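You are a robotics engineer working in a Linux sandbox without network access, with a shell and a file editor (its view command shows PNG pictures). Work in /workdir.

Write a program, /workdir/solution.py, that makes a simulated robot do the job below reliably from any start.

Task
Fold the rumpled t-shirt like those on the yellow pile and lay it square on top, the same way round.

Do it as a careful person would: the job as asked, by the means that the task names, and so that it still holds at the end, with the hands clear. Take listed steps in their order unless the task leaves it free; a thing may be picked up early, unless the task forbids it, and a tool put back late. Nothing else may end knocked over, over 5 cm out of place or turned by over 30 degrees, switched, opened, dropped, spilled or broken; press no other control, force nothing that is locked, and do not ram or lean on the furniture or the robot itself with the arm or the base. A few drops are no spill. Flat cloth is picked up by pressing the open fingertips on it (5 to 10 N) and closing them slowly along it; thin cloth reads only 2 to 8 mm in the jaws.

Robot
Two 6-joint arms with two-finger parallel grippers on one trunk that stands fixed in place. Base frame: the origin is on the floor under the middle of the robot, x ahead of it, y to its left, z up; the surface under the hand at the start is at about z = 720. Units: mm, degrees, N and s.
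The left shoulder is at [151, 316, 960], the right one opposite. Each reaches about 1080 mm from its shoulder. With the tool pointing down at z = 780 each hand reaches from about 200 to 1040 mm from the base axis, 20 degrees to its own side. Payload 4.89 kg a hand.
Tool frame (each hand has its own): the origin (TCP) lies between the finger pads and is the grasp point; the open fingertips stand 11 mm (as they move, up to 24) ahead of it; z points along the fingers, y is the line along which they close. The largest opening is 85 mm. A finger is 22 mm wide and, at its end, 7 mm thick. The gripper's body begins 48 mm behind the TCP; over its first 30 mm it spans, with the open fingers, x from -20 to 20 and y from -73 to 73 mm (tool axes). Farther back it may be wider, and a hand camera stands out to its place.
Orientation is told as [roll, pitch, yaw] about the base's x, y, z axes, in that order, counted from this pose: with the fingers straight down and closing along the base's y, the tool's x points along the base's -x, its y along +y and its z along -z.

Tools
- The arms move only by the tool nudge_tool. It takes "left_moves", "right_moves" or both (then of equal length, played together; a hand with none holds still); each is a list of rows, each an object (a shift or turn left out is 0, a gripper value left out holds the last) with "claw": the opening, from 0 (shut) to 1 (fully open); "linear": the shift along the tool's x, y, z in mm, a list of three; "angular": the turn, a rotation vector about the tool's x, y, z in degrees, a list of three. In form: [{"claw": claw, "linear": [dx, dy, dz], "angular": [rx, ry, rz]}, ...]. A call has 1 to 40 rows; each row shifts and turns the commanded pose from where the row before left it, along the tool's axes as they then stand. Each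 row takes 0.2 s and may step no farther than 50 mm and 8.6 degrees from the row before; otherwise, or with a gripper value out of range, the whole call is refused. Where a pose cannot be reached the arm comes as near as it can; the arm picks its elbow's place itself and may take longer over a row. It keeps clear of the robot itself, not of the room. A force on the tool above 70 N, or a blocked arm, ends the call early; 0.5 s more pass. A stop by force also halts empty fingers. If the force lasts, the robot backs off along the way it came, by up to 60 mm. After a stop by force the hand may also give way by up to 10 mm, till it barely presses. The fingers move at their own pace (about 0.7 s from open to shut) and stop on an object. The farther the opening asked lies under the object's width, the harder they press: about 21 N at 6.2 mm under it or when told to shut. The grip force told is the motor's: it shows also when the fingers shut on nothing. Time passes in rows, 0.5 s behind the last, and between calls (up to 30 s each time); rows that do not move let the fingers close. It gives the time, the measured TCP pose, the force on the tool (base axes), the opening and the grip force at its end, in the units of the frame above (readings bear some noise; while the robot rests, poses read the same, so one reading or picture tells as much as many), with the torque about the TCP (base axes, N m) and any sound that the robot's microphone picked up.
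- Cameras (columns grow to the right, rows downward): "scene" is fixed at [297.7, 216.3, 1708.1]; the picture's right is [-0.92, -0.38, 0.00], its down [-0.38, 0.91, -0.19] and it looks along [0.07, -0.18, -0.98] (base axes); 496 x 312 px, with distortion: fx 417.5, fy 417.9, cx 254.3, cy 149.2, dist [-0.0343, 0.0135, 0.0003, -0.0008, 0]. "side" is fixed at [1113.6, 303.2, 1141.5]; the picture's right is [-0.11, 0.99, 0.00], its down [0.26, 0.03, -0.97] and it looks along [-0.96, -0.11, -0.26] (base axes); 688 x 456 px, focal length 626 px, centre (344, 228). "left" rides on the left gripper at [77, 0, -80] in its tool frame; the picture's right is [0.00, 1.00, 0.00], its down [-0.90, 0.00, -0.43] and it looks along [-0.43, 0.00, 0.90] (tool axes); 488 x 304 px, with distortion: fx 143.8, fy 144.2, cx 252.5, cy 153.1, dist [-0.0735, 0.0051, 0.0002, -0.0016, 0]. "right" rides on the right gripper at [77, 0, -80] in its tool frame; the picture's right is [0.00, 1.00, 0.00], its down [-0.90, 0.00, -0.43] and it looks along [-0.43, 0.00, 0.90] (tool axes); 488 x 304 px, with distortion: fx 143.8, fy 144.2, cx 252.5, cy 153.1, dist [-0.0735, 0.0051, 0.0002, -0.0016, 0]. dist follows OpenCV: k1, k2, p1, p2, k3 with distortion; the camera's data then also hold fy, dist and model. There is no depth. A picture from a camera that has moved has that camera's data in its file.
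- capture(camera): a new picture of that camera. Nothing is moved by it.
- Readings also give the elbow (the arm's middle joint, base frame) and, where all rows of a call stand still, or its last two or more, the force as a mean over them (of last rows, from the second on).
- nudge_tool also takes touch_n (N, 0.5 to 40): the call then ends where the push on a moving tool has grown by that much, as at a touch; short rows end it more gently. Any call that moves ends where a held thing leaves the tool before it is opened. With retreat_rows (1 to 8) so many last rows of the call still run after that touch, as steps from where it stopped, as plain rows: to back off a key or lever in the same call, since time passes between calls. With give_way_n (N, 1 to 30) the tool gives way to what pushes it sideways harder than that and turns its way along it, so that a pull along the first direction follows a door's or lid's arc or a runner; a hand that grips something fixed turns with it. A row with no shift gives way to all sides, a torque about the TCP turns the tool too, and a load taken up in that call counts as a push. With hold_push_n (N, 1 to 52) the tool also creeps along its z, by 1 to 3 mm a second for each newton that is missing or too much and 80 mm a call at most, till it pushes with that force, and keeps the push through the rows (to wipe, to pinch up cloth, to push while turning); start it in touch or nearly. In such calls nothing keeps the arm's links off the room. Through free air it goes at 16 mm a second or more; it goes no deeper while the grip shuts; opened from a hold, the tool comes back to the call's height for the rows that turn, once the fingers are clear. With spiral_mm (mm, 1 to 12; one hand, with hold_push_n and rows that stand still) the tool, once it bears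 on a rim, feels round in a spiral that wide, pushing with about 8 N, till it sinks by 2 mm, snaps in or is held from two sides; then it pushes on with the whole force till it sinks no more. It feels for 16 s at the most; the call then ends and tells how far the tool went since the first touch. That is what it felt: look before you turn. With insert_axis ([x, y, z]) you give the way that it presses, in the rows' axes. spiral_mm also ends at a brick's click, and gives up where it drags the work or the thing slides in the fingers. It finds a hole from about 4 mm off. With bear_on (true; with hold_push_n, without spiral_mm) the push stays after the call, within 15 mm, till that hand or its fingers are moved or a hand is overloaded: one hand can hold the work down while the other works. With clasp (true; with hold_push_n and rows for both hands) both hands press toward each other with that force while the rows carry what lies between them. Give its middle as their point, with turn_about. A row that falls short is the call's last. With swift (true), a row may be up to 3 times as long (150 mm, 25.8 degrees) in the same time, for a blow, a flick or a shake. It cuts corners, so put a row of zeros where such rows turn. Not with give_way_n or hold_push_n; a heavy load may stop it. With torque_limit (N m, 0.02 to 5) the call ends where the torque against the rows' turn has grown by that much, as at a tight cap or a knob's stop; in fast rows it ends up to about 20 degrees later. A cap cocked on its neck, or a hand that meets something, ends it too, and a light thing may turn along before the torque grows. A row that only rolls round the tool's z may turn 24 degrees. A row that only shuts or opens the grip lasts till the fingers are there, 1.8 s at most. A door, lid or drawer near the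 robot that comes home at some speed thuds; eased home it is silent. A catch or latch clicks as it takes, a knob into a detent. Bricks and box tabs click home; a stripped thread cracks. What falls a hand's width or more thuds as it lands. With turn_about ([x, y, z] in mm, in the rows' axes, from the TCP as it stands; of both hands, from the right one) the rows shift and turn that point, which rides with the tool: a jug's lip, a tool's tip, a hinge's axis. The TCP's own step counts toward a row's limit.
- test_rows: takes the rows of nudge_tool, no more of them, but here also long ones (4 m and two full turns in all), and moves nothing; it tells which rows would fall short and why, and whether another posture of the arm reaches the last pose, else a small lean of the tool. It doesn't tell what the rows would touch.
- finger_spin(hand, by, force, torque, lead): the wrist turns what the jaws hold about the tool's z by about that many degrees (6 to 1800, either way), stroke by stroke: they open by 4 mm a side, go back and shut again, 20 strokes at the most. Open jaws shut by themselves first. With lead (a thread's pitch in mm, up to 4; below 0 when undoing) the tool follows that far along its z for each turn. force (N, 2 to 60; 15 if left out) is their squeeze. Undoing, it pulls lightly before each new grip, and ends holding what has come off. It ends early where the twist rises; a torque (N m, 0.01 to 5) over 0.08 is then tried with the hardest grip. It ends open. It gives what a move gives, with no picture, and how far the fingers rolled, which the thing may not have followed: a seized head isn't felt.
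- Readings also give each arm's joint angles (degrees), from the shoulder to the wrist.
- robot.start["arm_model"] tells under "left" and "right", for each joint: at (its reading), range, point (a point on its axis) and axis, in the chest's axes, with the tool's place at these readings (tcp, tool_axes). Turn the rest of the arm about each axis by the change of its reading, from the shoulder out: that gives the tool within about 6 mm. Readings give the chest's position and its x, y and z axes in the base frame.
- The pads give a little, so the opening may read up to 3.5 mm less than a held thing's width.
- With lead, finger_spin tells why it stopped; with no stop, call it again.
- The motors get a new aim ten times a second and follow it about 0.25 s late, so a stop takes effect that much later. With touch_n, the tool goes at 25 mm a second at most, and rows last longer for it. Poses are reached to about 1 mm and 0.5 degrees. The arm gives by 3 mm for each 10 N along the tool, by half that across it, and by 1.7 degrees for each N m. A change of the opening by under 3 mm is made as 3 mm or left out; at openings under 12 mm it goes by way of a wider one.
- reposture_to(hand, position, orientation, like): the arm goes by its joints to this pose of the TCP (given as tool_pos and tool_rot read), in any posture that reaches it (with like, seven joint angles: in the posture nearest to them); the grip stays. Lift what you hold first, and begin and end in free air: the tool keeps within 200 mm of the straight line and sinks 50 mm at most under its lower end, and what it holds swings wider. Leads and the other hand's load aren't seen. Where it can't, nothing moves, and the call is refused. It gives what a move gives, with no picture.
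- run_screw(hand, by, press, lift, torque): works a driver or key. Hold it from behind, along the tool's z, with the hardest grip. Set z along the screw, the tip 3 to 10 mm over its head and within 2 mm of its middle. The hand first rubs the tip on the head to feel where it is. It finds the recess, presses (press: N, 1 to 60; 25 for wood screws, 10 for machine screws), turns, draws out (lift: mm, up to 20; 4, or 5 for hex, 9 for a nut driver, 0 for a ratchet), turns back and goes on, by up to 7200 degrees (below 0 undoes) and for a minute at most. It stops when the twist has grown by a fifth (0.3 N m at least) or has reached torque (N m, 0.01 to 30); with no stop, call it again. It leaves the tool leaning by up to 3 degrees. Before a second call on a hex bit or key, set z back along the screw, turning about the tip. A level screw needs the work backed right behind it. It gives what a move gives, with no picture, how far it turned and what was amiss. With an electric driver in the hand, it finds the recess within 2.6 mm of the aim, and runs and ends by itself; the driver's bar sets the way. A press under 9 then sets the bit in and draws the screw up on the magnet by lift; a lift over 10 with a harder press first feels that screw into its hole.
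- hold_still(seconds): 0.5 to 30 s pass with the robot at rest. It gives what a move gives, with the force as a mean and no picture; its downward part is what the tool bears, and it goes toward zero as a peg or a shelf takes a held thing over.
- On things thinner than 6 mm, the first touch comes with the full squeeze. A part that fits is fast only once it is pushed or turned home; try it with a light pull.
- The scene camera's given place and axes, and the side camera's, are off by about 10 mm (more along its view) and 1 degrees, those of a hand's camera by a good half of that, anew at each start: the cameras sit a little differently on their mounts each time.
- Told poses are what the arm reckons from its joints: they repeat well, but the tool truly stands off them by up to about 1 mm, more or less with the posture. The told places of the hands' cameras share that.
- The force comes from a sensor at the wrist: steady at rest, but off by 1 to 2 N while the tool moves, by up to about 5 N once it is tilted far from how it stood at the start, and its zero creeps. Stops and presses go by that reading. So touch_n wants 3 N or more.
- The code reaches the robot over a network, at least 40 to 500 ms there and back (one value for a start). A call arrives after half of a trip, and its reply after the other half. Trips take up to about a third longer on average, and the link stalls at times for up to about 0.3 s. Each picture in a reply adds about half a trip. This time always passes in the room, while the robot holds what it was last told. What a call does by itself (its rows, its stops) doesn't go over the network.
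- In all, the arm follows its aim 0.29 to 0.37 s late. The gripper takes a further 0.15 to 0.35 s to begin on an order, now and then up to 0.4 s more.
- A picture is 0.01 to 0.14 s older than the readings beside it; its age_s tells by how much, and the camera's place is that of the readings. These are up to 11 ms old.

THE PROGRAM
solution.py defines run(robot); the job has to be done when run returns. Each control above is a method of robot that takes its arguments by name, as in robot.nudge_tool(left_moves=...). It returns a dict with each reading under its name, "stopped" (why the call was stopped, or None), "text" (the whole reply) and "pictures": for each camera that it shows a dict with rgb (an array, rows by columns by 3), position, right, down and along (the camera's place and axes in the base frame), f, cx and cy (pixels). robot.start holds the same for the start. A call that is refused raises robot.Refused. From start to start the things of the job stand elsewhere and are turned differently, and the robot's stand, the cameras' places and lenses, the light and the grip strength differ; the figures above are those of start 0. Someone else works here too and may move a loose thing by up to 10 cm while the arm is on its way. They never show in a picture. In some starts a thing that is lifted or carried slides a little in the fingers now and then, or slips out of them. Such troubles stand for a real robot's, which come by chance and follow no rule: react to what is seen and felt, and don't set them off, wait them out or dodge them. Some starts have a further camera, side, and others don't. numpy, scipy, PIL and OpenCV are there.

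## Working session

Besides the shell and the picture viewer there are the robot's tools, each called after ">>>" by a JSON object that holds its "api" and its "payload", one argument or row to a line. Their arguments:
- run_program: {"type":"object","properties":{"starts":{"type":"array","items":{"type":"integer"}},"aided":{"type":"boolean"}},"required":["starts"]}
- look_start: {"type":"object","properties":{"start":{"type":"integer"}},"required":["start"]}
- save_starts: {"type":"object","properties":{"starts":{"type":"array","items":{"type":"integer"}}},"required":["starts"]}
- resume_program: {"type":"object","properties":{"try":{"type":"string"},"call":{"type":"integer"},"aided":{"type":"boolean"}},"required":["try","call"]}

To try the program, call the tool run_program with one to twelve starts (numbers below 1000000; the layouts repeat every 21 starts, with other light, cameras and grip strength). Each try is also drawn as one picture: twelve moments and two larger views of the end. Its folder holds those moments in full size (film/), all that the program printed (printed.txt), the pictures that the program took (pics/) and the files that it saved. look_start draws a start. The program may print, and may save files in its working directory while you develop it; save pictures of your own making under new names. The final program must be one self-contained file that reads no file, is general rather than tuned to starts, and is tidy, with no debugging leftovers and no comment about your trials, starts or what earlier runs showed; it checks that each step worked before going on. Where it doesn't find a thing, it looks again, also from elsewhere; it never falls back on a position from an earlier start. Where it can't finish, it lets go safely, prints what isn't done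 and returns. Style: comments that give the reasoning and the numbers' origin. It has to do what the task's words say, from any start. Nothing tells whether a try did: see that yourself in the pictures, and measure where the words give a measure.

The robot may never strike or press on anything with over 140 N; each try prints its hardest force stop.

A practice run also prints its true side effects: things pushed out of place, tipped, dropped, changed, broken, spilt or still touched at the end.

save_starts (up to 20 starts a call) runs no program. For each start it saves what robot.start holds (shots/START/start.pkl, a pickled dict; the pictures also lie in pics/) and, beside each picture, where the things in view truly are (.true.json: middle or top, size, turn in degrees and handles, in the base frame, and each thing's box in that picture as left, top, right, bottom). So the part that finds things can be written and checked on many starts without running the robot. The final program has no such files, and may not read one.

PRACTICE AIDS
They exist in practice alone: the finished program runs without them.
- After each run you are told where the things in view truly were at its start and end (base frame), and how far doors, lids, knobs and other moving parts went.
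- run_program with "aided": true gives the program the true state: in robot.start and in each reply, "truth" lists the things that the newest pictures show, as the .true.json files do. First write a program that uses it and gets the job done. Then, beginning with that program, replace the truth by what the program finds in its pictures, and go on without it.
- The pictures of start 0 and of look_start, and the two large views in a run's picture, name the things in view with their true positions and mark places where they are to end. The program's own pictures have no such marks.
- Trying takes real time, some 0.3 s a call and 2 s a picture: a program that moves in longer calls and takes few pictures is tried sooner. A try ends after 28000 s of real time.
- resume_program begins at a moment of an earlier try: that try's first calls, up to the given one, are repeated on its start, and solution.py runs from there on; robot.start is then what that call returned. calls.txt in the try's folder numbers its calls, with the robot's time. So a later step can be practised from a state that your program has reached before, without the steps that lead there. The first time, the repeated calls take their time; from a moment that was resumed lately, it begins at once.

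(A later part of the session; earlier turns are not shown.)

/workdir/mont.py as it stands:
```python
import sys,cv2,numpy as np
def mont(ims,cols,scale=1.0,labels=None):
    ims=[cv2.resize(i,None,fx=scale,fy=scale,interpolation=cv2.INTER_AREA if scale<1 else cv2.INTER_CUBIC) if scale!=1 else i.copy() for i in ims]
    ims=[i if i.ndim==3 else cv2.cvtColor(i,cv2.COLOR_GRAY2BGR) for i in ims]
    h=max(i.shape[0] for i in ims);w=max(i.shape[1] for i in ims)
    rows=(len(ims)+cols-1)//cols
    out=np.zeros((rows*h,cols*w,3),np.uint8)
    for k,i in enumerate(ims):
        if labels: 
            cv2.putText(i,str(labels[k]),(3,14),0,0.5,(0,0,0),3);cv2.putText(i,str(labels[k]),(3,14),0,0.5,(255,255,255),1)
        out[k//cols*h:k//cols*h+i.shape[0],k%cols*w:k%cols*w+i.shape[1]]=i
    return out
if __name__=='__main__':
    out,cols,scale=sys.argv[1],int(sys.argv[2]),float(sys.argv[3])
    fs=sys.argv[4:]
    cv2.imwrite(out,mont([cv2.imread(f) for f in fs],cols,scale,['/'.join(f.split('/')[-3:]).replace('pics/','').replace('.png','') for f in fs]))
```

```bash
cd /workdir && cat src/d_job.py
```

```text
# ---------------------------------------------------------------- the job

TUNE = dict(width=40, inset=20, sweep=0, wipe=30, wipe_z=5, mode="foot", drag=40, arc=0.75)

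PINCH_Z = TABLE_Z + 4      # the pressing does the last millimetres
SHARED_SPOT = vec(540, 0)  # the middle of what both upright tools reach

# Outlines that the shirt takes when laid down by an edge; u runs from the hands the way they went.
DIAGONAL_LAID = np.array([(20, 295), (20, -295), (-150, 230), (-150, -230), (-290, 150), (-290, -150)])
SLEEVES_LAID = np.array([(20, 265), (20, -265), (-70, 250), (-70, -250), (-200, 175), (-200, -175),
                         (-375, 175), (-375, -175)])
HEM_LAID = np.array([(25, 180), (25, -180), (-150, 175), (-150, -175), (-285, 220), (-285, -220),
                     (-355, 260), (-355, -260), (-415, 170), (-415, -170), (-460, 50), (-460, -50)])


def edge_strokes(hold, stations):
    """Strokes for two hands that pinch an edge at the sides of the frame hold, closing along its u.

    Each station gives the edge's middle, its height, its turn since the pinch and the hands' span.
    """
    return [[Way(at_height(xy + side * span / 2 * leftward(toward(hold.angle + turn)), z), hold.angle + turn - 90)
             for xy, z, turn, span in stations] for side in (1, -1)]


def part(tracks, first, last=None):
    return {h: track[first:last] for h, track in tracks.items()}


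class Job:
    def __init__(self, robot):
        self.hands = Hands(robot)
        self.mounts = {h: np.zeros(6) for h in HANDS}
        self.table = self.pile = self.shirt_at = None

    # ------------------------------------------------------------ looking

    def picture(self, h):
        return remounted(self.hands.capture(h), self.mounts[h])

    def viewpoint(self, point, z):
        """The pose that puts a hand's camera over a point, with the fingers out of its way.

        The camera sees from 22 degrees behind the tool's axis to the fingertips
        40 degrees before it; a lean of 10 degrees centres that range.
        """
        return Way(at_height(point + (58, 0), z - 116), 0.0, lean_to(vec(-1, 0), 10), claw=1.0)

    def view_over(self, point, z):
        h = "left" if point[1] > 0 else "right"
        base = self.hands.arms[h].base[:2]
        point = base + unit(point - base) * np.clip(np.linalg.norm(point - base), 260, 720)
        self.hands.travel({h: self.viewpoint(point, z), OTHER[h]: self.hands.parked(OTHER[h])})
        return self.picture(h)

    def survey(self):
        """Find the table, the cameras' errors, the pile and the rumpled shirt."""
        views = [(h, self.hands.state["pictures"][h]) for h in HANDS]
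        # Other yaws and heights tell a camera's own error from the table's place.
        for x, y, z, yaw in ((560, 250, 1080, 0), (520, 250, 1060, -90), (520, 280, 1060, 70), (520, 230, 940, 0)):
            self.hands.travel({h: Way(vec(x, y * SIDE[h], z), yaw * SIDE[h], claw=1.0) for h in HANDS})
            views += [(h, self.hands.capture(h)) for h in HANDS]
        self.table = Table([view for _, view in views])
        self.mounts = self.table.calibrate(views)
        views = [remounted(view, self.mounts[h]) for h, view in views]
        # Fingers and arms hide parts of each view, so the views vote; 40 mm is half a heap's height.
        tops = [top_view(view, TABLE_Z + 40) for view in views]
        cloth, table = (sum(test(top).astype(int) for top in tops) for test in (is_cloth, is_table))
        things = patches(opened((cloth > table) & (self.table.inset_of(GRID) > 0), 15), 120 * 120)
        self.find_pile(things)
        middles = [GRID[thing].mean(0) for thing in things] + [SHARED_SPOT]
        self.shirt_at = next(m for m in middles if self.pile.distance(m) > 0 or m is SHARED_SPOT)

    def find_pile(self, things):
        """Look closely at each patch of cloth, the squarest first, till one is a printed pile."""
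        def squareness(thing):
            return thing.sum() * CELL ** 2 / np.prod(cv2.minAreaRect(GRID[thing].astype(np.float32))[1])

        for thing in sorted(things, key=squareness, reverse=True):
            middle = GRID[thing].mean(0)
            aside = self.view_over(middle + (0, 130), TABLE_Z + 340)
            above = self.view_over(middle, TABLE_Z + 340)
            top, agreement = print_height(above, aside, middle)
            self.pile = measure_pile(above, middle, top) if agreement > 0.6 else None
            if self.pile:
                return
        raise Setback("no pile in sight")

    def clearance(self, points):
        """How far points lie from the table's edges and from the pile, which the hand's body must pass."""
        return np.minimum(self.table.inset_of(points), self.pile.distance(points) - 20)

    def loose_cloth(self, view, least_area):
        image = top_view(view, CLOTH_Z)
        mask = opened(is_cloth(image), 3) & (self.table.inset_of(GRID) > 0) & ~self.pile.cover(view)
        return [Outline(patch, image) for patch in patches(mask, least_area)]

    def look(self, height=480):
        """The shirt's outline from straight above; if it is not where it was, look all over the table."""
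        middle = self.table.corners().mean(0)
        spots = [self.shirt_at] + [middle + (corner - middle) / 2 for corner in self.table.corners()]
        for spot in spots:
            for _ in range(3):
                found = self.loose_cloth(self.view_over(spot, TABLE_Z + height), 80 * 80)
                if not found:
                    break
                self.shirt_at = (found[0].hull.min(0) + found[0].hull.max(0)) / 2
                if (abs(self.shirt_at - spot) < (45, 120)).all():
                    break
                spot = self.shirt_at
            if found:
                return found[0]
        raise Setback("no loose shirt in sight")

    def place(self, outline, angle, leeway=20):
        """A frame, turned about as asked, in which the outline lies on free table within both arms' reach."""
        middles = SHARED_SPOT + np.mgrid[-120:121:10, -300:301:10].reshape(2, -1).T
        centre = (outline.min(0) + outline.max(0)) / 2
        best, best_score = None, -np.inf
        for turn in range(-leeway, leeway + 1, 5):
            axes = Frame((0, 0), angle + turn)
            offsets = (outline - centre) @ np.array([axes.u, axes.v])
            free = self.clearance(middles[:, None] + offsets).min(1)
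            scores = np.minimum(free, 45) - 0.8 * abs(turn) - 0.001 * (((middles - SHARED_SPOT) * (2, 1)) ** 2).sum(1)
            if scores.max() > best_score:
                best, best_score = Frame(middles[scores.argmax()] - axes.point(*centre), axes.angle), scores.max()
        return best

    # ------------------------------------------------------------ spreading the shirt

    def flatten(self, collar_angle):
        """Work the shirt till it lies flat on its face with the collar this way."""
        while self.hands.state["t"] < TIME_LIMIT:
            if self.hands.held:
                self.lay_by_diagonal()
            shirt = self.look()
            hem = shirt.hem()
            sleeves = None if hem else shirt.sleeves()
            if hem and shirt.is_spread(hem) and not shirt.is_face_up(hem) and abs(wrap(hem.angle - collar_angle)) < 45:
                return shirt, hem
            if hem:
                self.lay_by_hem(shirt, hem, collar_angle)
            elif sleeves:
                self.lay_by_sleeves(shirt, sleeves)
            else:
                self.take_by_an_end(shirt)
        raise Setback("the shirt is not spread out")

    def take(self, choices, width, sweep=(0, 0)):
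        """Pinch at the start of the best of several sets of strokes; gives the tracks that follow."""
        tracks, margin = self.hands.assign(choices)
        if margin < -10:
            raise Setback("the arms cannot reach the shirt")
        self.hands.pinch({h: track[0] for h, track in tracks.items()}, width, sweep)
        return part(tracks, 1)

    def take_tip(self, spot, pointing, width):
        """Pinch a tip of cloth with a free hand, the fingers on either side of it if they can be."""
        self.take([[[Way(at_height(spot, PINCH_Z), pointing + turn)]] for turn in (0, 30, -30, 60, -60)], width)

    def take_by_an_end(self, shirt):
        """Pinch a rumpled shirt where it sticks out most, and where there is room for the hand."""
        spots = np.array([shirt.inside(point, 45) for point in shirt.hull])
        scores = (np.linalg.norm(spots - shirt.middle, axis=1) + 4 * np.minimum(self.clearance(spots), 50)
                  - np.maximum(np.linalg.norm(spots - SHARED_SPOT, axis=1) - 300, 0))
        spot = spots[scores.argmax()]
        self.take_tip(spot, bearing(spot - shirt.middle), 55)

    def lay_by_diagonal(self):
        """From any hold, get a hem corner and the opposite sleeve, and lay the shirt down by them.

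        What hangs lowest is what lies farthest along the cloth. Taking that with
        the other hand, again and again, ends at the two points farthest apart.
        """
        hands = self.hands
        goal = self.place(DIAGONAL_LAID, 0, 15)
        hang = goal.point(-320, 0)
        for _ in range(5):
            holder, = hands.held
            self.take_lowest(holder, goal.point(-150, 0))
            span = min(hands.span(), DIAGONAL - 60)
            hands.move({h: [hands.shifted(h, z=max(0, 860 - hands.at[h].tip[2])),
                            Way(at_height(hang + SIDE[h] * span / 2 * goal.v, TABLE_Z + 350), -90 * SIDE[h])] for h in HANDS})
            if hands.tauten(DIAGONAL + 50) > DIAGONAL - 10:
                break
            hands.release([holder], -SIDE[OTHER[holder]] * 60 * goal.v, 70, 20)
        else:
            raise Setback("no diagonal found")
        self.lay(goal, 280)

    def take_lowest(self, holder, middle):
        """Let the shirt hang, trail its end on the table and pinch that with the other hand."""
        hands, free = self.hands, OTHER[holder]
        across = vec(0, SIDE[free])
        # The holding hand stays over the table, lest a slip drop the shirt on the floor.
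        end = middle - 350 * across
        end += across * max(0, 30 - self.table.inset_of(end))
        landing = end + 460 * across
        yaw = -45 * SIDE[holder]
        lifted = hands.shifted(holder, z=max(0, 950 - hands.at[holder].tip[2]))
        away = hands.parked(free)._replace(tip=vec(330, 620 * SIDE[free], 1060))
        hands.move({holder: [lifted, Way(at_height(middle, TABLE_Z + 470), yaw),
                             Way(at_height(landing, TABLE_Z + DIAGONAL + 15), yaw), Way(at_height(end, TABLE_Z + 210), yaw)],
                    free: [hands.parked(free), away, away, self.viewpoint(landing, TABLE_Z + 380)]})
        self.shirt_at = middle
        for attempt in range(3):
            if attempt:
                hands.travel({free: self.viewpoint(landing, TABLE_Z + 380)})
            found = [rope for rope in self.loose_cloth(self.picture(free), 40 * 40) if abs(rope.middle[0] - middle[0]) < 200]
            if not found:
                raise Setback("the shirt's end is not in sight")
            rope = found[0]
            tip = rope.hull[np.linalg.norm(rope.hull - end, axis=1).argmax()]
            try:
                return self.take_tip(rope.inside(tip, 30 + 12 * attempt), bearing(across), 42)
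            except Miss:
                continue
        raise Setback("the shirt's end could not be pinched")

    def lay(self, goal, length):
        """Lay the hanging shirt down, drawing the held edge to the goal and a little beyond its own length."""
        hands = self.hands
        middle = (hands.at["left"].tip + hands.at["right"].tip) / 2
        # The hands start off level, so that the lowest end trails as it touches down.
        stations = [middle + at_height(100 * goal.u, -80), at_height(goal.origin, TABLE_Z + TUNE["wipe_z"])]
        hands.move({h: [hands.at[h]._replace(tip=hands.at[h].tip - middle + s) for s in stations] for h in HANDS})
        hands.release(HANDS, TUNE["wipe"] * goal.u)
        self.shirt_at = goal.point(-length / 2, 0)

    def relay(self, shirt, grips, length, outline, directions, width, limit):
        """Lift the shirt by two points and lay it down anew, in the first of the ways that the arms can do.

        A direction is the way the hands go in laying, and whether that turns the shirt over.
        """
        middle, span = (grips[0] + grips[1]) / 2, np.linalg.norm(grips[0] - grips[1])
        normal = leftward(unit(grips[0] - grips[1]))
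        hold = Frame(middle, bearing(normal * np.sign((middle - shirt.middle) @ normal)))
        for angle, over in directions:
            goal = self.place(outline, angle)
            turn = wrap(goal.angle + 180 * over - hold.angle)
            hang, top = goal.point(-length - TUNE["drag"], 0), TABLE_Z + length + 15
            stations = [(middle, PINCH_Z, 0, span)]
            stations += [(middle + (hang - middle) * way, TABLE_Z + (top - TABLE_Z) * rise, turn * turned, span - 6)
                         for way, rise, turned in ((0.3, 0.45, 0), (0.55, 0.75, 1 / 3), (0.8, 0.95, 2 / 3), (1, 1, 1))]
            strokes = edge_strokes(hold, stations + [(goal.origin, PINCH_Z, turn, span)])
            if self.hands.assign([strokes])[1] > 0:
                self.hands.move(part(self.take([strokes], width), 0, -1))
                self.hands.tauten(limit)
                return self.lay(goal, length)
        self.take_by_an_end(shirt)

    def lay_by_sleeves(self, shirt, sleeves):
        """Hanging from its sleeves the body falls open. Turning it over lets the collar flop on top."""
        body = bearing(shirt.middle - (sleeves[0] + sleeves[1]) / 2)
        angles = sorted((0, 180, 90, -90), key=lambda a: abs(wrap(a - body)) + 40 * (a % 180 != 0))
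        self.relay(shirt, sleeves, 370, SLEEVES_LAID, [(a, True) for a in angles[:2]], 42, SLEEVE_SPAN + 50)

    def lay_by_hem(self, shirt, hem, collar_angle):
        """Hanging from its hem the shirt spreads fully; it may need a quarter turn on the way."""
        grips = [shirt.corner(hem, -1, side, TUNE["inset"], 16) for side in (1, -1)]
        angle = wrap(collar_angle + 180)
        sideways = sorted(itertools.product((angle + 90, angle - 90), (True, False)),
                          key=lambda d: abs(wrap(d[0] + 180 * d[1] - hem.angle - 180)) + 20 * (not d[1]))
        directions = [(angle, shirt.is_face_up(hem))] + sideways
        self.relay(shirt, grips, BODY_LENGTH - 15, HEM_LAID, directions, TUNE["width"], BODY_WIDTH + 30)

    # ------------------------------------------------------------ folding

    def fold(self, grips, direction, distances):
        """Carry the pinched places over by their distances, on arcs low enough not to pull the rest along."""
        sweep = TUNE["sweep"] * TUNE["width"] / 2 * direction
        strokes = []
        for grip, distance in zip(grips, distances):
            stroke = [Way(at_height(grip, PINCH_Z), bearing(direction) - 90)]
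            for phase in np.linspace(0, np.pi, 7)[1:]:
                xy = grip + sweep + (direction * distance - sweep) * (1 - np.cos(phase)) / 2
                z = TABLE_Z + (TUNE["wipe_z"] + 5) * phase / np.pi + TUNE["arc"] * distance / 2 * np.sin(phase)
                stroke.append(stroke[0]._replace(tip=at_height(xy, z)))
            strokes.append(stroke)
        self.hands.move(self.take([strokes], TUNE["width"], sweep), step=35)
        self.hands.release(list(self.hands.held), TUNE["wipe"] * direction)

    def fold_side(self, shirt, frame, side, line):
        """Fold one side in along the line that lies so far from the shirt's middle."""
        grips = [shirt.corner(frame, -1, side, 18, TUNE["inset"]),
                 shirt.inside(shirt.farthest(side * frame.v + 0.35 * frame.u), 45)]
        self.fold(grips, -side * frame.v, [2 * (side * frame.local(grip)[1] - line) for grip in grips])

    def fold_up(self, shirt, frame):
        for side in (1, -1):
            self.fold_side(shirt, frame, side, self.pile.width / 2)
            shirt = self.look()
        frame, length, width = fit_box(shirt.points, frame)
        top = frame.local(shirt.hull)[:, 0].max()
        foot = -length / 2
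        if TUNE["mode"] == "collar":
            grips = [shirt.corner(frame, 1, side, TUNE["inset"], 24) for side in (1, -1)]
            self.fold(grips, -frame.u, [2 * frame.local(grip)[0] - top - foot + 10 for grip in grips])
        else:
            grips = [shirt.corner(frame, -1, side, TUNE["inset"], 24) for side in (1, -1)]
            self.fold(grips, frame.u, [top + foot - 18 - 2 * frame.local(grip)[0] for grip in grips])
        packet = self.look(330)
        return packet, fit_box(packet.points, Frame(packet.middle, frame.angle + 180 * (TUNE["mode"] == "collar")))

    # ------------------------------------------------------------ onto the pile

    def stack(self, packet, box):
        frame, length, width = box
        pile = self.pile
        end = -1 if TUNE["mode"] == "foot" else 1
        over = TUNE["mode"] != "collar"
        grips = [packet.corner(frame, end, side, TUNE["inset"], 22) for side in (1, -1)]
        middle, span = (grips[0] + grips[1]) / 2, np.linalg.norm(grips[0] - grips[1])
        hold = Frame(middle, frame.angle + 90 - 90 * end)
        goal = Frame(pile.frame.origin, pile.frame.angle + 90 - 90 * end)
        turn = wrap(goal.angle + 180 * over - hold.angle)
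        hanging = length / 2 + end * frame.local(middle)[0]
        high = pile.top + hanging + 25
        stations = [(middle, PINCH_Z, 0, span), (hold.point(-0.3 * hanging, 0), TABLE_Z + 0.6 * hanging, 0, span),
                    (hold.point(-0.7 * hanging, 0), high, 0, span), (goal.point(-pile.length / 2 - 25, 0), high, turn, span)]
        for angle in (97, 75, 55, 35, 15, 0):
            u, z = (hanging - 30 * min(1, angle / 55)) * toward(angle)
            stations.append((goal.point(u - (length + pile.length) / 4, 0), pile.top + z + TUNE["wipe_z"] + 5, turn, span))
        tracks = self.take([edge_strokes(hold, stations)], TUNE["width"])
        self.hands.move(part(tracks, 0, 3), step=40)
        self.hands.move(part(tracks, 3), step=25)
        self.hands.release(HANDS, TUNE["wipe"] * goal.u)

    def recover(self):
        """After a setback keep the shirt in one hand if it is in the air, else let it go."""
        hands = self.hands
        holding = [h for h in HANDS if h in hands.held and hands.has_cloth(h)]
        keep = [h for h in holding if hands.at[h].tip[2] > TABLE_Z + 150][:1]
        hands.held = set(keep)
        try:
            hands.release([h for h in HANDS if h not in keep], width=70, rise=40)
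        except Setback:
            pass


TIME_LIMIT = 420


def run(robot):
    job = Job(robot)
    job.survey()
    while job.hands.state["t"] < TIME_LIMIT:
        try:
            shirt, hem = job.flatten(180)
            job.stack(*job.fold_up(shirt, hem))
            break
        except Setback as trouble:
            print("Setback:", trouble)
            job.recover()
    return job
```

```bash
cd /workdir && cat dev/var.py dev/wrap.py build.sh mock.py sumlog.py v.py
```

```text
VARIANTS={}
for i,l in enumerate((0,1,2,3,5,6,7,9,10,13,14,19)):
    VARIANTS[l]=dict(mode=('foot','hem','collar')[i%3],sweep=(i//3)%2,**(dict(width=40,inset=20),dict(width=28,inset=16))[i//6])


# ======================= development wrapper =======================
import time as _time, pickle as _pickle, sys as _sys, traceback as _tb
_LOG=open('log.txt','a')
def log(*a): print(*a,file=_LOG,flush=True)
def _stack():
    f=_sys._getframe(2); names=[]
    while f:
        n=f.f_code.co_name
        if f.f_code.co_filename==_stack.__code__.co_filename and n not in('run','_run','send','<listcomp>','<dictcomp>','capture','picture','<lambda>','call','traced','<module>'): names.append(n)
        f=f.f_back
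    return names[::-1]
def _i(a): return str(np.round(a).astype(int).tolist()).replace(' ','')
class Spy:
    def __init__(s,r):
        s.r=r; s.start=r.start; s.Refused=r.Refused; s.n=0; s.t0=_time.time(); s.truth=r.start.get('truth') or []; s.o=r.start; s.job=None
    def shirt(s):
        for t in s.truth:
            if t['name']=='tour t-shirt': return t
    def nudge_tool(s,**k):
        o=s.r.nudge_tool(**k); s.n+=1; s.o=o
        n=max(len(k.get(h+'_moves',[])) for h in HANDS)
        log(f"#{s.n} {'.'.join(_stack()[-3:])}[{n}] t={o['t']} w={_time.time()-s.t0:.0f}",(o.get('stopped') or '')[:60],*[f"{h[0]}:{_i(o[h+'_tool_pos'])}{_i(o[h+'_tool_rot'])} o{o[h+'_opening']} F{_i(o[h+'_contact_force'])}" for h in HANDS if h+'_moves' in k])
        extra=[l[:200] for l in o['text'].split('\n') if not l.startswith(('stop','t:','left_','right_','chest','left joints','right joints','taken'))]
        if extra: log('    !!',extra)
        return o
    def capture(s,camera,tag=None):
        o=s.r.capture(camera=camera); s.n+=1; s.truth=o.get('truth') or []
        st=[n for n in _stack() if n not in('view_over','look')]; tag=tag or (st[-1] if st else 'end'); t=s.shirt()
        log(f'#{s.n} LOOK {camera} {tag}',_i(np.array(t['own_corners']+[t['neck']])) if t else '',t['lies_open'] if t else '',t['top_z'] if t else '')
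        p=o['pictures'][camera]
        _pickle.dump(dict(p=remounted(p,s.job.mounts[camera]) if camera in HANDS else p,truth=s.truth,table=s.job.table and (s.job.table.angle,s.job.table.edges),pile=s.job.pile and (s.job.pile.frame.origin,s.job.pile.frame.angle,s.job.pile.length,s.job.pile.width,s.job.pile.top),mounts=s.job.mounts),open(f'look_{s.n:03d}_{tag}_{camera}.pkl','wb'))
        return o
def _trace(cls,name,fmt=None):
    f=getattr(cls,name)
    def traced(self,*a,**k):
        try: r=f(self,*a,**k)
        except Setback as e:
            log(f'  <{name}> SETBACK',e); raise
        if fmt: log(f'  <{name}>',fmt(self,r,*a))
        return r
    setattr(cls,name,traced)
_trace(Hands,'tauten',lambda s,r,*a:round(r))
_trace(Hands,'pinch')
_trace(Hands,'move')
_trace(Hands,'assign',lambda s,r,*a:(round(r[1]) if r[0] else None,r[0] and {h:(_i(t[0].tip),round(t[0].yaw),_i(t[-1].tip)) for h,t in r[0].items()}))
_trace(Job,'survey',lambda s,r:(round(s.table.angle,1),_i(s.table.edges),{h:np.round(m,1).tolist() for h,m in s.mounts.items()},'pile',_i(s.pile.frame.origin),round(s.pile.frame.angle,1),round(s.pile.length),round(s.pile.width),s.pile.top))
_trace(Job,'place',lambda s,r,*a:(_i(r.origin),round(r.angle)))
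_trace(Outline,'hem',lambda s,r:r and (_i(r.origin),round(r.angle,1),'spread',s.is_spread(r),'up',s.is_face_up(r),'ink',s.print_area,'area',s.area))
_trace(Outline,'sleeves',lambda s,r:r and _i(r))
_HEAPS={374:0,443:1,391:2,361:3,527:4,449:5,413:6,353:7,467:8,375:9,363:10,399:11,394:12,400:13,370:14,423:15,397:16,373:17,421:18,478:19,479:20}
_run=run
def run(robot):
    spy=Spy(robot); t=spy.shirt()
    layout=t and _HEAPS.get(int(round(t['centre'][0])))
    TUNE.update(VARIANTS.get(layout,{})); log('layout',layout,TUNE); print(layout,VARIANTS.get(layout))
    init=Job.__init__
    def _init(self,r): init(self,r); spy.job=self
    Job.__init__=_init
    try:
        _run(spy)
        job=spy.job; c=job.pile.frame.origin
        job.view_over(c,TABLE_Z+330)
        log('PILE',[(_i(x['centre']),x['yaw']) for x in spy.truth if x['name'].startswith('folded')])
        job.hands.travel({'right':Way(at_height(c+(20,230),830),0.,lean_to(vec(0,-1),45),claw=1.)}); spy.capture('right','oblique')
    except Exception:
        log(_tb.format_exc()); print(_tb.format_exc()[-400:])
#!/bin/bash
cd /workdir
if [ "$1" = final ]; then cat src/a_head.py src/b_arm.py src/c_eye.py src/d_job.py > solution.py
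else cat src/a_head.py src/b_arm.py src/c_eye.py src/d_job.py dev/var.py dev/wrap.py > solution.py; fi
python3 -c "import ast;ast.parse(open('solution.py').read())" && wc -l solution.py
"""Kinematic stand-in: scripted shirt shapes, only to catch exceptions and bad plans."""
import sys,os,pickle,glob,time,json
import numpy as np, cv2
from scipy.spatial.transform import Rotation as Rot
os.makedirs('/workdir/tmp/mock',exist_ok=True); os.chdir('/workdir/tmp/mock')
for f in glob.glob('*'): os.remove(f)
sys.path.insert(0,'/workdir'); import solution as S
from solution import *
lay=int(sys.argv[1]); FACE=int(sys.argv[2]) if len(sys.argv)>2 else 1
PILES={0:(370,-327,14),1:(470,-341,-1),13:(501,-318,-25),14:(528,-330,-23),19:(441,-379,8),2:(483,-317,8),3:(448,-402,18),5:(525,-384,-31),7:(457,-363,-31),9:(498,-394,-18),6:(464,-297,-1),10:(417,-288,0),11:(486,-316,3),12:(441,-314,-3),15:(473,-328,-16),18:(414,-307,-13),20:(562,-372,9),4:(1073,-74,81),8:(991,-91,104)}
st=pickle.load(open(f'/workdir/shots/{lay}/start.pkl','rb'))
TB=S.Table([st['pictures'][h] for h in HANDS]); TB.calibrate([(h,st['pictures'][h]) for h in HANDS]); print('table',TB.edges.round())
if lay in(4,8): TB.edges[2]=TB.edges[0]+1250
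else: TB.edges[1]=TB.edges[3]-1250
PF=Frame(PILES[lay][:2],PILES[lay][2])
half=[(0,172),(305,172),(300,212),(378,257),(435,165),(480,50)]
FLAT=half+[(u,-v) for u,v in half[::-1]]
def rect(u0,u1,v0,v1): return [(u0,v0),(u1,v0),(u1,v1),(u0,v1)]
class R:
    class Refused(Exception): pass
    def __init__(s):
        s.pos={h:np.array(st[h+'_tool_pos']) for h in HANDS}; s.R={h:Rot.from_euler('xyz',st[h+'_tool_rot'],degrees=True).as_matrix()@TOOL_DOWN for h in HANDS}
        s.op={h:85. for h in HANDS}; s.t=0; s.stage='heap'; s.up=bool(FACE); s.onpile=None
        s.frame=Frame((420,200) if lay not in(4,8) else (500,-180),30); s.poly=[(150,0),(60,90),(-100,80),(-120,-70),(40,-90)]; s.ink=[]
        s.start=dict(st); s.start.update(s.read()); s.start['pictures']={h:s.render(h) for h in HANDS}; s.ntaut=0
        s.start['truth']=[dict(name='tour t-shirt',centre=[{v:k for k,v in S._HEAPS.items()}[lay],0,0])] if hasattr(S,'_HEAPS') else []
    def read(s,stopped=None):
        o=dict(t=round(s.t,1),stopped=stopped,text='t: 0',pictures={})
        for h in HANDS:
            o[h+'_tool_pos']=s.pos[h].round(1).tolist(); o[h+'_tool_rot']=Rot.from_matrix(s.R[h]@TOOL_DOWN).as_euler('xyz',degrees=True).round(1).tolist(); o[h+'_opening']=s.op[h]; o[h+'_contact_force']=[0,0,0]
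        return o
    def tip(s,h): return s.pos[h]+24*s.R[h][:,2]
    def nudge_tool(s,touch_n=None,hold_push_n=None,**k):
        assert len({len(r) for r in k.values()})==1
        stop=None; held=[h for h in HANDS if s.op[h]<5]; tips={h:s.tip(h) for h in HANDS}
        for key,rows in k.items():
            h=key.split('_')[0]; assert 1<=len(rows)<=40; json.dumps(rows)
            for r in rows:
                l=np.array(r.get('linear',[0,0,0.]));a=np.array(r.get('angular',[0,0,0.])); assert np.linalg.norm(l)<=50 and np.linalg.norm(a)<=8.6,(l,a)
                s.pos[h]=s.pos[h]+s.R[h]@l; s.R[h]=s.R[h]@Rot.from_rotvec(a,degrees=True).as_matrix()
                if 'claw' in r: assert 0<=r['claw']<=1; s.op[h]=max(r['claw']*85,2.)
        s.t+=.2*len(rows)+.8+4*bool(hold_push_n)
        fn=[f.name for f in __import__('traceback').extract_stack()]
        if touch_n:
            s.ntaut+=1; span=(500 if s.ntaut==1 else 585) if 'lay_by_diagonal' in fn else 530 if 'lay_by_sleeves' in fn else 330
            m=(s.pos['left']+s.pos['right'])/2; d=unit(s.pos['left']-s.pos['right'])
            for h in HANDS: s.pos[h]=m+SIDE[h]*d*span/2
            stop='the force on the tool changed by as much as was asked'
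        if 'take_lowest' in fn and 'take_tip' not in fn and len(held)==1:
            h=held[0]; s.frame=Frame(s.tip(h)[:2],-90*SIDE[h]); s.poly=[(100,40),(100,-40),(400,-50),(450,0),(400,60)]; s.ink=[]
        if len(held)==2 and s.op['left']>5:
            m=(tips['left']+tips['right'])[:2]/2; line=unit((tips['left']-tips['right'])[:2]); n=leftward(line)
            if 'lay' in fn:
                n=n*np.sign(n@(m-s.last)); f=Frame(m,bearing(-n))
                if 'lay_by_diagonal' in fn: s.frame=f; s.poly=[(0,295),(0,-295),(60,-290),(180,-190),(280,140),(190,170),(150,110)]; s.ink=[]
                elif 'lay_by_sleeves' in fn:
                    s.frame=Frame(f.point(370,0),f.angle+180); hf=[(0,172),(305,172),(340,230),(370,260)]; s.poly=hf+[(u,-v) for u,v in hf[::-1]]; s.ink=[] if s.up else [rect(330,360,-25,25)]
                else:
                    if s.turned_over(f): s.up=not s.up
                    s.frame=Frame(f.point(-15,0),f.angle); s.poly=FLAT; s.ink=[rect(320,400,-30,30)] if s.up else []
            elif 'stack' in fn: s.poly=None
            elif 'fold_side' in fn:
                sg=np.sign(s.frame.local(s.grab)[1]); s.poly=[(u,sg*min(sg*v,105)) for u,v in s.poly]
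            elif 'fold' in fn:
                s.poly=rect(240,480,-105,105) if s.frame.local(s.grab)[0]<200 else rect(0,240,-105,105)
        if hold_push_n and len(k)==2: s.grab=(s.tip('left')+s.tip('right'))[:2]/2; s.line0=(s.tip('left')-s.tip('right'))[:2]
        if touch_n: s.last=(s.tip('left')+s.tip('right'))[:2]/2
        return s.read(stop)
    def turned_over(s,f): return np.sign(s.frame.v@s.line0)!=np.sign(f.v@(s.tip('left')-s.tip('right'))[:2])
    def render(s,h):
        v=dict(st['pictures'][h]); A=s.R[h]
        v.update(position=s.pos[h]+A@[77,0,-80],right=A@[0,1,0],down=A@unit(vec(-.9,0,-.43)),along=A@unit(vec(-.43,0,.9)))
        im=np.full((304*3,488*3,3),(120,100,100),np.uint8)
        def poly(P,z,c):
            P=np.array(P,float); Q=np.concatenate([np.linspace(a,b,30) for a,b in zip(P,np.roll(P,-1,0))])
            c_=(on_plane(Q,z)-v['position'])@np.array([v['right'],v['down'],v['along']]).T; x=c_[:,:2]/np.maximum(c_[:,2:],1); r=np.linalg.norm(x,axis=1,keepdims=True); x*=np.minimum(1,2.9/r)
            W=v['position']+np.c_[x,np.ones(len(x))]@np.array([v['right'],v['down'],v['along']])*100
            cv2.fillPoly(im,[np.round((project(v,W)*3+1)*8).astype(np.int32)],c,shift=3)
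        poly(TB.corners(),720,(100,150,115))
        if s.poly: poly([s.frame.point(*q) for q in s.poly],722,(210,160,60))
        for k in s.ink if s.poly else []: poly([s.frame.point(*q) for q in k],722,(70,60,60))
        for z in(730,750,772): poly([PF.point(*q) for q in rect(-116,116,-103,103)],z,(210,160,60))
        poly([PF.point(*q) for q in rect(-35,39,-24,40)],780,(70,60,60)); poly([PF.point(*q) for q in rect(-81,-45,-50,66)],780,(140,110,60))
        v['rgb']=cv2.resize(im,(488,304),interpolation=cv2.INTER_AREA); return v
    def capture(s,camera): s.t+=.3; return dict(s.read(),pictures={camera:s.render(camera)})
t=time.time(); r=R(); S.run(r); print('cpu',round(time.time()-t,1),'t',round(r.t))
import sys,re
for f in sys.argv[1:]:
    out=[];last=None;t=0;n=0
    for l in open(f+'/log.txt'):
        m=re.match(r'#(\d+) (\S+)\[\d+\] t=([\d.]+)',l)
        if m: t=int(float(m[3]));n=m[1]
        x=None
        if '<tauten>' in l: x='T'+l.split()[1]
        elif 'SETBACK' in l: x=f'!{n}@{t}:'+l.split('SETBACK')[1].strip()[:70]
        elif '<hem> (' in l: x='HEM(%s,%s)'%('S' if re.search(r"'spread', (np\.)?True",l) else '-','up' if re.search(r"'up', (np\.)?True",l) else 'dn')+f'@{t}'
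        elif '<sleeves> [' in l: x='SL'
        elif '<sleeves> None' in l: x='?'
        elif 'LOOK' in l and l.split()[3] not in('flatten','survey','find_pile','take_lowest'): x=l.split()[3]
        if x and x!=last: out.append(x)
        if x: last=x
    print(f.split('start')[1],' '.join(out)[:700],f'END@{t}')
# usage: v.py out cols scale mode files...   mode: o (ortho) | raw | z (zoom on shirt) | p (zoom on pile)
import sys,pickle,cv2,numpy as np
exec(''.join(open('/workdir/src/'+f).read() for f in('a_head.py','b_arm.py','c_eye.py')))
from mont import mont
out,cols,scale,mode=sys.argv[1],int(sys.argv[2]),float(sys.argv[3]),sys.argv[4]
ims=[];labs=[]
for f in sys.argv[5:]:
    d=pickle.load(open(f,'rb'));p=d['p']
    t=[x for x in d.get('truth') or [] if x['name']=='tour t-shirt']
    pts=np.array(t[0]['own_corners']+[t[0]['neck']]) if t else []
    if mode=='raw':
        im=p['rgb'][...,::-1].copy(); uv=project(p,pts) if len(pts) else []
    else:
        z=722;c=vec(560,20);r=(380,480);res=2
        if mode=='z': c=vec(*t[0]['centre'][:2]) if t else c; r=(290,290); res=1.5
        if mode=='p': c=d['pile'][0]; r=(190,190); res=1; z=790
        X,Y=np.meshgrid(np.arange(c[0]+r[0],c[0]-r[0],-res),np.arange(c[1]+r[1],c[1]-r[1],-res),indexing='ij')
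        im=top_view(p,z,np.stack([X,Y],-1)).clip(0,255).astype(np.uint8)[...,::-1].copy()
        px=lambda q:((Y[0,0]-q[1])/res,(X[0,0]-q[0])/res)
        uv=[px(q) for q in pts]
        if mode=='p':
            P=Pile(Frame(*d['pile'][:2]),*d['pile'][2:]); cv2.polylines(im,[np.array([px(q) for q in P.corners()],np.int32)],True,(0,0,255),1)
    for q,n in zip(uv,'HHSSN'): cv2.putText(im,n,(int(q[0])-4,int(q[1])+4),0,0.4,(255,0,0),1)
    ims.append(im);labs.append(f.replace('runs/','').replace('start','s').replace('.pkl','').replace('look_','').replace('_left','').replace('_right',''))
cv2.imwrite(out,mont(ims,cols,scale,labs))
```

```bash
cd /workdir && ls runs runs/008_start7 runs/008_start7/film | head -120; python3 sumlog.py runs/008_start*; cat runs/008_start7/log.txt | cut -c1-220 | tail -75
```

```text
runs:
002_start1
004_start0
005_start0
005_start1
005_start2
006_start0
006_start1
006_start10
006_start13
006_start14
006_start19
006_start2
006_start3
006_start5
006_start6
006_start7
006_start9
007_start0
007_start1
007_start13
007_start14
007_start19
007_start2
007_start3
007_start4
007_start5
007_start7
007_start8
007_start9
008_start0
008_start1
008_start10
008_start13
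008_start14
008_start19
008_start2
008_start3
008_start5
008_start6
008_start7
008_start9

runs/008_start7:
calls.txt
film
film.png
log.txt
look_002_survey_left.pkl
look_003_survey_right.pkl
look_005_survey_left.pkl
look_006_survey_right.pkl
look_008_survey_left.pkl
look_009_survey_right.pkl
look_011_survey_left.pkl
look_012_survey_right.pkl
look_014_find_pile_right.pkl
look_016_find_pile_right.pkl
look_018_flatten_left.pkl
look_023_take_lowest_right.pkl
look_032_take_lowest_left.pkl
look_042_flatten_left.pkl
look_052_flatten_right.pkl
look_062_flatten_left.pkl
look_069_fold_up_left.pkl
look_076_fold_up_left.pkl
look_083_fold_up_left.pkl
look_085_fold_up_left.pkl
look_093_end_right.pkl
look_095_oblique_right.pkl
pics
printed.txt
solution.py

runs/008_start7/film:
00_0s.png
01_20s.png
02_32s.png
03_63s.png
04_90s.png
05_102s.png
06_128s.png
07_151s.png
08_180s.png
09_219s.png
10_245s.png
11_275s.png
0 ? T465 T587 SL !47@125:stopped in row 1 (right hand): the held thing left the tool; the comma TSETBACK T602 SL !65@189:stopped in row 2 (left hand): the held thing left the tool; the comman TSETBACK T551 T568 HEM(-,up)@265 T348 HEM(-,up)@297 T342 HEM(S,dn)@331 T355 HEM(S,dn)@366 fold_up !145@466:stopped in row 15 (left hand): the arm was blocked (arm near the other end oblique END@476
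1 ? T446 T472 T514 T570 SL T527 HEM(-,up)@213 T349 HEM(S,up)@244 T362 !92@271:stopped in row 16 (right hand): the arm was blocked; the commanded pos ? T515 T586 SL T538 HEM(-,up)@389 T344 HEM(S,dn)@419 fold_up end oblique END@528
10 ? end oblique END@432
13 ? T459 T454 end oblique END@478
14 ? T446 T584 SL T543 HEM(-,up)@134 T352 HEM(S,up)@165 T350 !70@194:stopped in row 9 (right hand): the force on the tool passed its limit  ? !75@205:stopped in row 3 (right hand): the force on the tool passed its limit  ? T485 T537 T577 SL T552 HEM(-,up)@360 T347 HEM(S,up)@393 T347 end oblique END@431
19 ? T475 T599 SL T535 HEM(-,up)@282 T351 HEM(S,up)@313 T344 HEM(S,dn)@346 T348 HEM(S,dn)@380 fold_up !136@429:a pinch took no cloth end oblique END@437
2 ? T485 T565 T583 !48@120:stopped in row 11 (right hand): the force on the tool passed its limit SL T505 HEM(-,dn)@157 !65@175:out of reach !66@178:out of reach !67@179:out of reach !68@182:out of reach !69@183:out of reach !70@186:out of reach !71@187:out of reach !72@190:out of reach !73@191:out of reach !74@194:out of reach !75@195:out of reach !76@198:out of reach !77@199:out of reach !78@202:out of reach !79@204:out of reach !80@206:out of reach !81@208:out of reach !82@210:out of reach !83@212:out of reach !84@214:out of reach !85@216:out of reach !86@218:out of reach !87@220:out of reach !88@222:out of reach !89@224:out of reach !90@226:out of reach !91@228:out of reach !92@230:out of  END@426
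3 ? T410 T507 T540 T546 T553 T592 SL T520 HEM(-,up)@293 T341 HEM(-,up)@326 T340 HEM(S,dn)@363 T347 HEM(S,dn)@398 fold_up !161@487:out of reach end oblique END@498
5 ? T435 T581 SL T538 HEM(-,up)@139 T341 HEM(S,up)@167 T362 HEM(S,dn)@201 T342 HEM(S,dn)@240 fold_up end oblique END@338
6 ? T385 end oblique END@426
7 ? T472 T591 SL T534 HEM(-,up)@137 T348 HEM(S,dn)@168 fold_up end oblique END@275
9 ? T405 T463 T500 T541 T539 T594 SL T535 HEM(-,up)@245 T345 HEM(S,up)@281 T347 HEM(S,dn)@316 T361 HEM(-,dn)@355 T349 HEM(S,dn)@386 fold_up end oblique END@498
#40 lay.release.move[9] t=102.4 w=788  l:[714,310,818][0,0,-90] o24.1 F[0,0,-1] r:[716,-270,818][0,0,90] o24.1 F[0,-1,-1]
#41 view_over.travel.move[15] t=106.3 w=793  l:[609,21,1110][0,10,0] o85.1 F[0,1,0] r:[379,-439,1084][0,0,0] o85.1 F[0,0,0]
#42 LOOK left flatten [[699,310,725],[506,65,726],[707,-276,731],[452,177,723],[505,-99,722]] 0.54 748.0
  <hem> None
  <sleeves> [[468,170],[695,-256]]
  <place> ('[520,178]', 90)
  <assign> (-62, {'right': ('[695,-256,724]', -62, '[762,178,724]'), 'left': ('[468,170,724]', -62, '[278,177,724]')})
  <place> ('[718,0]', 0)
  <assign> (209, {'right': ('[695,-256,724]', -62, '[718,-242,724]'), 'left': ('[468,170,724]', -62, '[718,242,724]')})
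  <assign> (209, {'right': ('[695,-256,724]', -62, '[718,-242,724]'), 'left': ('[468,170,724]', -62, '[718,242,724]')})
#43 pinch.travel.move[10] t=109.8 w=799  l:[468,170,848][0,0,-62] o42.2 F[0,0,0] r:[696,-257,848][0,0,-62] o41.9 F[0,0,0]
#44 take.pinch.move[3] t=111.1 w=803  l:[468,171,748][0,0,-62] o42.2 F[0,1,0] r:[696,-257,748][0,0,-62] o41.9 F[1,-1,0]
#45 relay.take.pinch[8] t=120.5 w=884  l:[469,170,746][0,0,-62] o3.6 F[0,0,7] r:[696,-257,744][0,0,-62] o7.6 F[-2,0,8]
#46 lay_by_sleeves.relay.move[15] t=124.3 w=930  l:[307,238,1126][0,0,-90] o3.6 F[0,0,-1] r:[308,-238,1126][0,0,-90] o4.0 F[0,0,0]
#47 relay.tauten.move[2] t=126.6 w=950 stopped in row 2 (right hand): the force on the tool changed l:[308,267,1128][0,0,-90] o3.6 F[0,-2,-1] r:[307,-267,1128][0,0,-90] o4.0 F[0,2,-1]
#48 relay.tauten.move[1] t=127.5 w=958  l:[308,262,1128][0,0,-90] o3.6 F[-1,-1,-1] r:[308,-261,1128][0,0,-90] o4.0 F[0,0,-1]
  <tauten> 534
#49 relay.lay.move[13] t=130.9 w=997  l:[717,261,749][0,0,-90] o3.6 F[-1,-1,1] r:[716,-261,749][0,0,-90] o4.0 F[-1,1,0]
#50 lay.release.move[9] t=133.5 w=1018  l:[748,262,818][0,0,-90] o23.8 F[-1,0,-1] r:[748,-262,819][0,0,-90] o24.1 F[0,0,-1]
#51 view_over.travel.move[15] t=137.3 w=1022  l:[380,439,1084][0,0,0] o85.1 F[0,0,-1] r:[595,-1,1109][0,10,0] o85.1 F[0,0,0]
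#52 LOOK right flatten [[388,187,727],[392,-156,722],[745,-273,723],[726,253,728],[640,-17,726]] 0.71 747.0
  <hem> ('[390,10]', np.float64(-2.1), 'spread', np.False_, 'up', True, 'ink', 0.0, 'area', 128768.0)
  <place> ('[737,51]', -5)
  <assign> (170, {'right': ('[402,-145,724]', 90, '[723,-103,724]'), 'left': ('[401,165,724]', -90, '[750,205,724]')})
  <assign> (170, {'right': ('[402,-145,724]', 90, '[723,-103,724]'), 'left': ('[401,165,724]', -90, '[750,205,724]')})
#53 pinch.travel.move[12] t=141.2 w=1026  l:[398,164,848][0,0,-90] o28.4 F[0,0,0] r:[401,-145,849][0,0,90] o27.7 F[0,0,1]
#54 take.pinch.move[3] t=142.7 w=1030  l:[402,165,748][0,0,-90] o28.4 F[0,0,0] r:[402,-145,748][0,0,91] o27.7 F[0,-1,0]
#55 relay.take.pinch[8] t=151.2 w=1107  l:[402,164,747][0,0,-90] o4.3 F[2,2,7] r:[403,-145,746][0,0,91] o4.0 F[0,0,8]
#56 lay_by_hem.relay.move[14] t=154.9 w=1140  l:[248,249,1221][0,0,-95] o4.0 F[0,0,-1] r:[224,-55,1223][0,0,85] o3.6 F[0,-1,-2]
#57 relay.tauten.move[1] t=156.9 w=1155 stopped in row 1 (right hand): the force on the tool changed l:[249,269,1223][0,0,-95] o2.3 F[0,-2,-1] r:[219,-78,1223][0,0,85] o3.6 F[0,2,-1]
#58 relay.tauten.move[1] t=157.9 w=1160  l:[249,263,1223][0,0,-95] o2.3 F[0,0,-1] r:[220,-72,1223][0,0,85] o3.6 F[0,0,0]
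  <tauten> 348
#59 relay.lay.move[16] t=161.8 w=1194  l:[751,220,749][0,0,-95] o2.3 F[-2,0,4] r:[722,-114,751][0,0,85] o4.0 F[0,0,2]
#60 lay.release.move[9] t=164.5 w=1212  l:[781,216,818][0,0,-95] o23.8 F[-1,1,-1] r:[752,-119,817][0,0,85] o24.1 F[0,0,-1]
#61 view_over.travel.move[15] t=168.3 w=1215  l:[568,71,1108][0,10,0] o85.1 F[-1,0,-1] r:[380,-439,1086][0,0,0] o84.8 F[0,0,0]
#62 LOOK left flatten [[781,221,730],[748,-124,736],[397,-179,724],[413,311,721],[292,68,722]] 0.94 746.0
  <hem> ('[770,35]', np.float64(174.1), 'spread', True, 'up', np.False_, 'ink', 0.0, 'area', 170024.0)
  <assign> (88, {'left': ('[738,-119,724]', -6, '[749,-15,730]'), 'right': ('[399,-153,724]', -6, '[424,88,730]')})
#63 pinch.travel.move[9] t=171.4 w=1218  l:[737,-120,848][0,0,-6] o28.1 F[0,1,-1] r:[400,-155,848][-1,0,-6] o28.1 F[0,-1,-1]
#64 take.pinch.move[3] t=172.9 w=1224  l:[738,-119,748][0,0,-6] o28.1 F[0,0,0] r:[399,-151,748][0,0,-6] o28.1 F[0,0,0]
#65 fold.take.pinch[8] t=180.5 w=1293  l:[739,-119,747][0,0,-6] o4.0 F[0,2,7] r:[400,-152,746][1,0,-6] o3.3 F[0,0,6]
#66 fold_side.fold.move[12] t=183.6 w=1322  l:[748,-15,750][0,0,-6] o2.3 F[0,-1,1] r:[424,88,751][0,0,-6] o2.6 F[1,0,0]
#67 fold.release.move[9] t=186.2 w=1340  l:[752,14,823][0,0,-6] o24.4 F[0,0,-1] r:[428,118,824][0,0,-6] o24.1 F[0,0,-1]
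#68 view_over.travel.move[16] t=190.2 w=1343  l:[596,70,1108][0,10,0] o85.1 F[0,0,-1] r:[380,-438,1086][0,0,0] o85.1 F[0,0,0]
#69 LOOK left fold_up [[788,209,731],[758,-4,732],[425,87,733],[419,312,722],[295,67,722]] 0.75 752.0
  <assign> (62, {'left': ('[777,191,724]', -6, '[766,90,730]'), 'right': ('[434,292,724]', -6, '[410,61,730]')})
#70 pinch.travel.move[18] t=195.1 w=1349  l:[775,192,847][0,0,-6] o28.1 F[0,1,0] r:[433,291,845][0,0,-6] o27.7 F[0,-1,0]
#71 take.pinch.move[3] t=196.5 w=1353  l:[776,192,748][0,0,-6] o28.1 F[0,0,0] r:[435,293,748][0,0,-6] o27.7 F[0,0,1]
#72 fold.take.pinch[8] t=205.6 w=1435  l:[776,191,746][0,0,-6] o4.0 F[1,-1,8] r:[435,293,746][0,0,-6] o4.0 F[1,1,6]
#73 fold_side.fold.move[12] t=208.8 w=1465  l:[766,90,752][0,0,-6] o2.3 F[-1,1,3] r:[411,60,753][0,0,-6] o2.0 F[0,1,1]
#74 fold.release.move[9] t=211.4 w=1490  l:[763,60,822][0,0,-6] o24.4 F[0,0,-1] r:[407,32,823][0,0,-6] o24.1 F[0,0,-1]
#75 view_over.travel.move[15] t=215.2 w=1496  l:[599,123,1107][0,10,0] o85.1 F[0,0,0] r:[377,-439,1085][0,0,0] o85.1 F[0,0,0]
#76 LOOK left fold_up [[775,74,743],[761,9,732],[428,92,734],[399,69,736],[300,73,722]] 0.53 756.0
  <assign> (62, {'right': ('[756,-38,724]', 84, '[317,7,730]'), 'left': ('[775,111,724]', -96, '[329,157,730]')})
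#77 pinch.travel.move[14] t=219.2 w=1502  l:[774,113,848][0,0,-96] o28.1 F[0,0,0] r:[756,-38,848][0,0,84] o28.4 F[0,0,0]
#78 take.pinch.move[3] t=220.5 w=1507  l:[776,111,748][0,0,-96] o28.1 F[0,0,2] r:[757,-38,748][0,0,84] o28.4 F[0,0,1]
#79 fold.take.pinch[8] t=227.9 w=1572  l:[775,110,748][0,0,-96] o5.3 F[-2,1,8] r:[756,-37,747][0,0,84] o3.6 F[0,0,6]
#80 fold_up.fold.move[20] t=232.7 w=1621  l:[329,156,751][0,0,-96] o3.3 F[1,0,3] r:[318,7,752][0,0,84] o3.6 F[0,0,6]
#81 fold.release.move[9] t=235.7 w=1653  l:[298,160,823][0,0,-96] o24.4 F[0,0,-1] r:[287,10,821][0,0,84] o23.8 F[0,0,-1]
#82 view_over.travel.move[16] t=239.8 w=1656  l:[602,62,958][0,10,0] o84.8 F[0,0,0] r:[379,-441,1084][0,0,0] o85.1 F[0,0,0]
#83 LOOK left fold_up [[311,131,724],[305,41,724],[435,91,735],[406,68,732],[309,69,722]] 0.27 761.0
#84 view_over.travel.move[3] t=241.5 w=1660  l:[489,69,958][0,10,0] o84.8 F[0,0,0] r:[380,-440,1084][0,0,0] o85.1 F[0,0,0]
#85 LOOK left fold_up [[311,131,724],[305,41,724],[435,91,735],[406,68,732],[309,69,722]] 0.27 761.0
  <assign> (61, {'left': ('[533,148,724]', -96, '[417,-233,786]'), 'right': ('[513,-30,724]', 84, '[321,-384,786]')})
#86 pinch.travel.move[13] t=245.4 w=1664  l:[534,147,848][0,0,-96] o28.1 F[0,0,0] r:[513,-31,846][0,1,84] o28.1 F[1,0,0]
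#87 take.pinch.move[3] t=246.8 w=1672  l:[533,148,751][0,0,-96] o28.4 F[-1,0,10] r:[514,-30,751][0,0,84] o28.4 F[-1,-1,8]
#88 stack.take.pinch[8] t=254.9 w=1793  l:[532,148,752][0,0,-97] o6.3 F[0,-1,8] r:[513,-30,752][0,-1,84] o5.6 F[-1,-1,7]
#89 stack.move[24] t=260.5 w=1846  l:[616,-354,1037][24,-9,-124] o4.0 F[1,1,-2] r:[525,-513,1042][0,0,58] o2.6 F[0,1,0]
#90 stack.move[17] t=264.7 w=1900  l:[418,-234,812][1,0,-122] o4.3 F[0,0,8] r:[326,-383,813][4,4,58] o2.6 F[0,-2,11]
#91 stack.release.move[9] t=268.6 w=1956  l:[391,-217,877][0,0,-123] o24.1 F[0,0,-1] r:[294,-367,877][0,0,58] o23.8 F[0,0,0]
#92 view_over.travel.move[18] t=273.0 w=1962  l:[378,439,1085][0,0,0] o85.1 F[0,0,-1] r:[517,-364,957][0,10,0] o85.1 F[0,0,0]
#93 LOOK right end [[590,-360,789],[467,-507,772],[505,-415,787],[503,-373,800],[561,-425,781]] 0.32 818.0
PILE [('[456,-363,772]', -121.0), ('[454,-358,751]', -120.0), ('[457,-366,730]', -123.0)]
#94 travel.move[6] t=275.2 w=1964  r:[474,-116,848][-45,0,0] o85.1 F[1,-2,1]
#95 LOOK right oblique [[590,-360,789],[467,-507,772],[505,-415,787],[503,-373,800],[561,-425,781]] 0.32 818.0
```

View /workdir/start0/pics/000_scene.png

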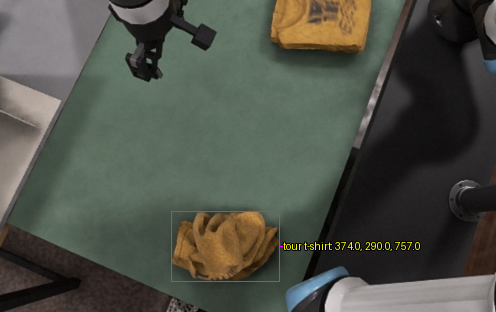

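```bash
cd /workdir && python3 v.py tmp/a.png 3 1.2 z runs/008_start7/look_0{62,69,76,85}*.pkl && python3 v.py tmp/b.png 3 1.0 p runs/008_start{7,0,3}/look_*_end_*.pkl runs/008_start7/look_016*.pkl && python3 v.py tmp/c.png 2 1.4 raw runs/008_start{7,0}/look_*_oblique_*.pkl
```

```text
Traceback (most recent call last):
  File "/workdir/v.py", line 16, in <module>
    if mode=='p': c=d['pile'][0]; r=(190,190); res=1; z=790
                    ~~~~~~~~~^^^
TypeError: 'NoneType' object is not subscriptable
```

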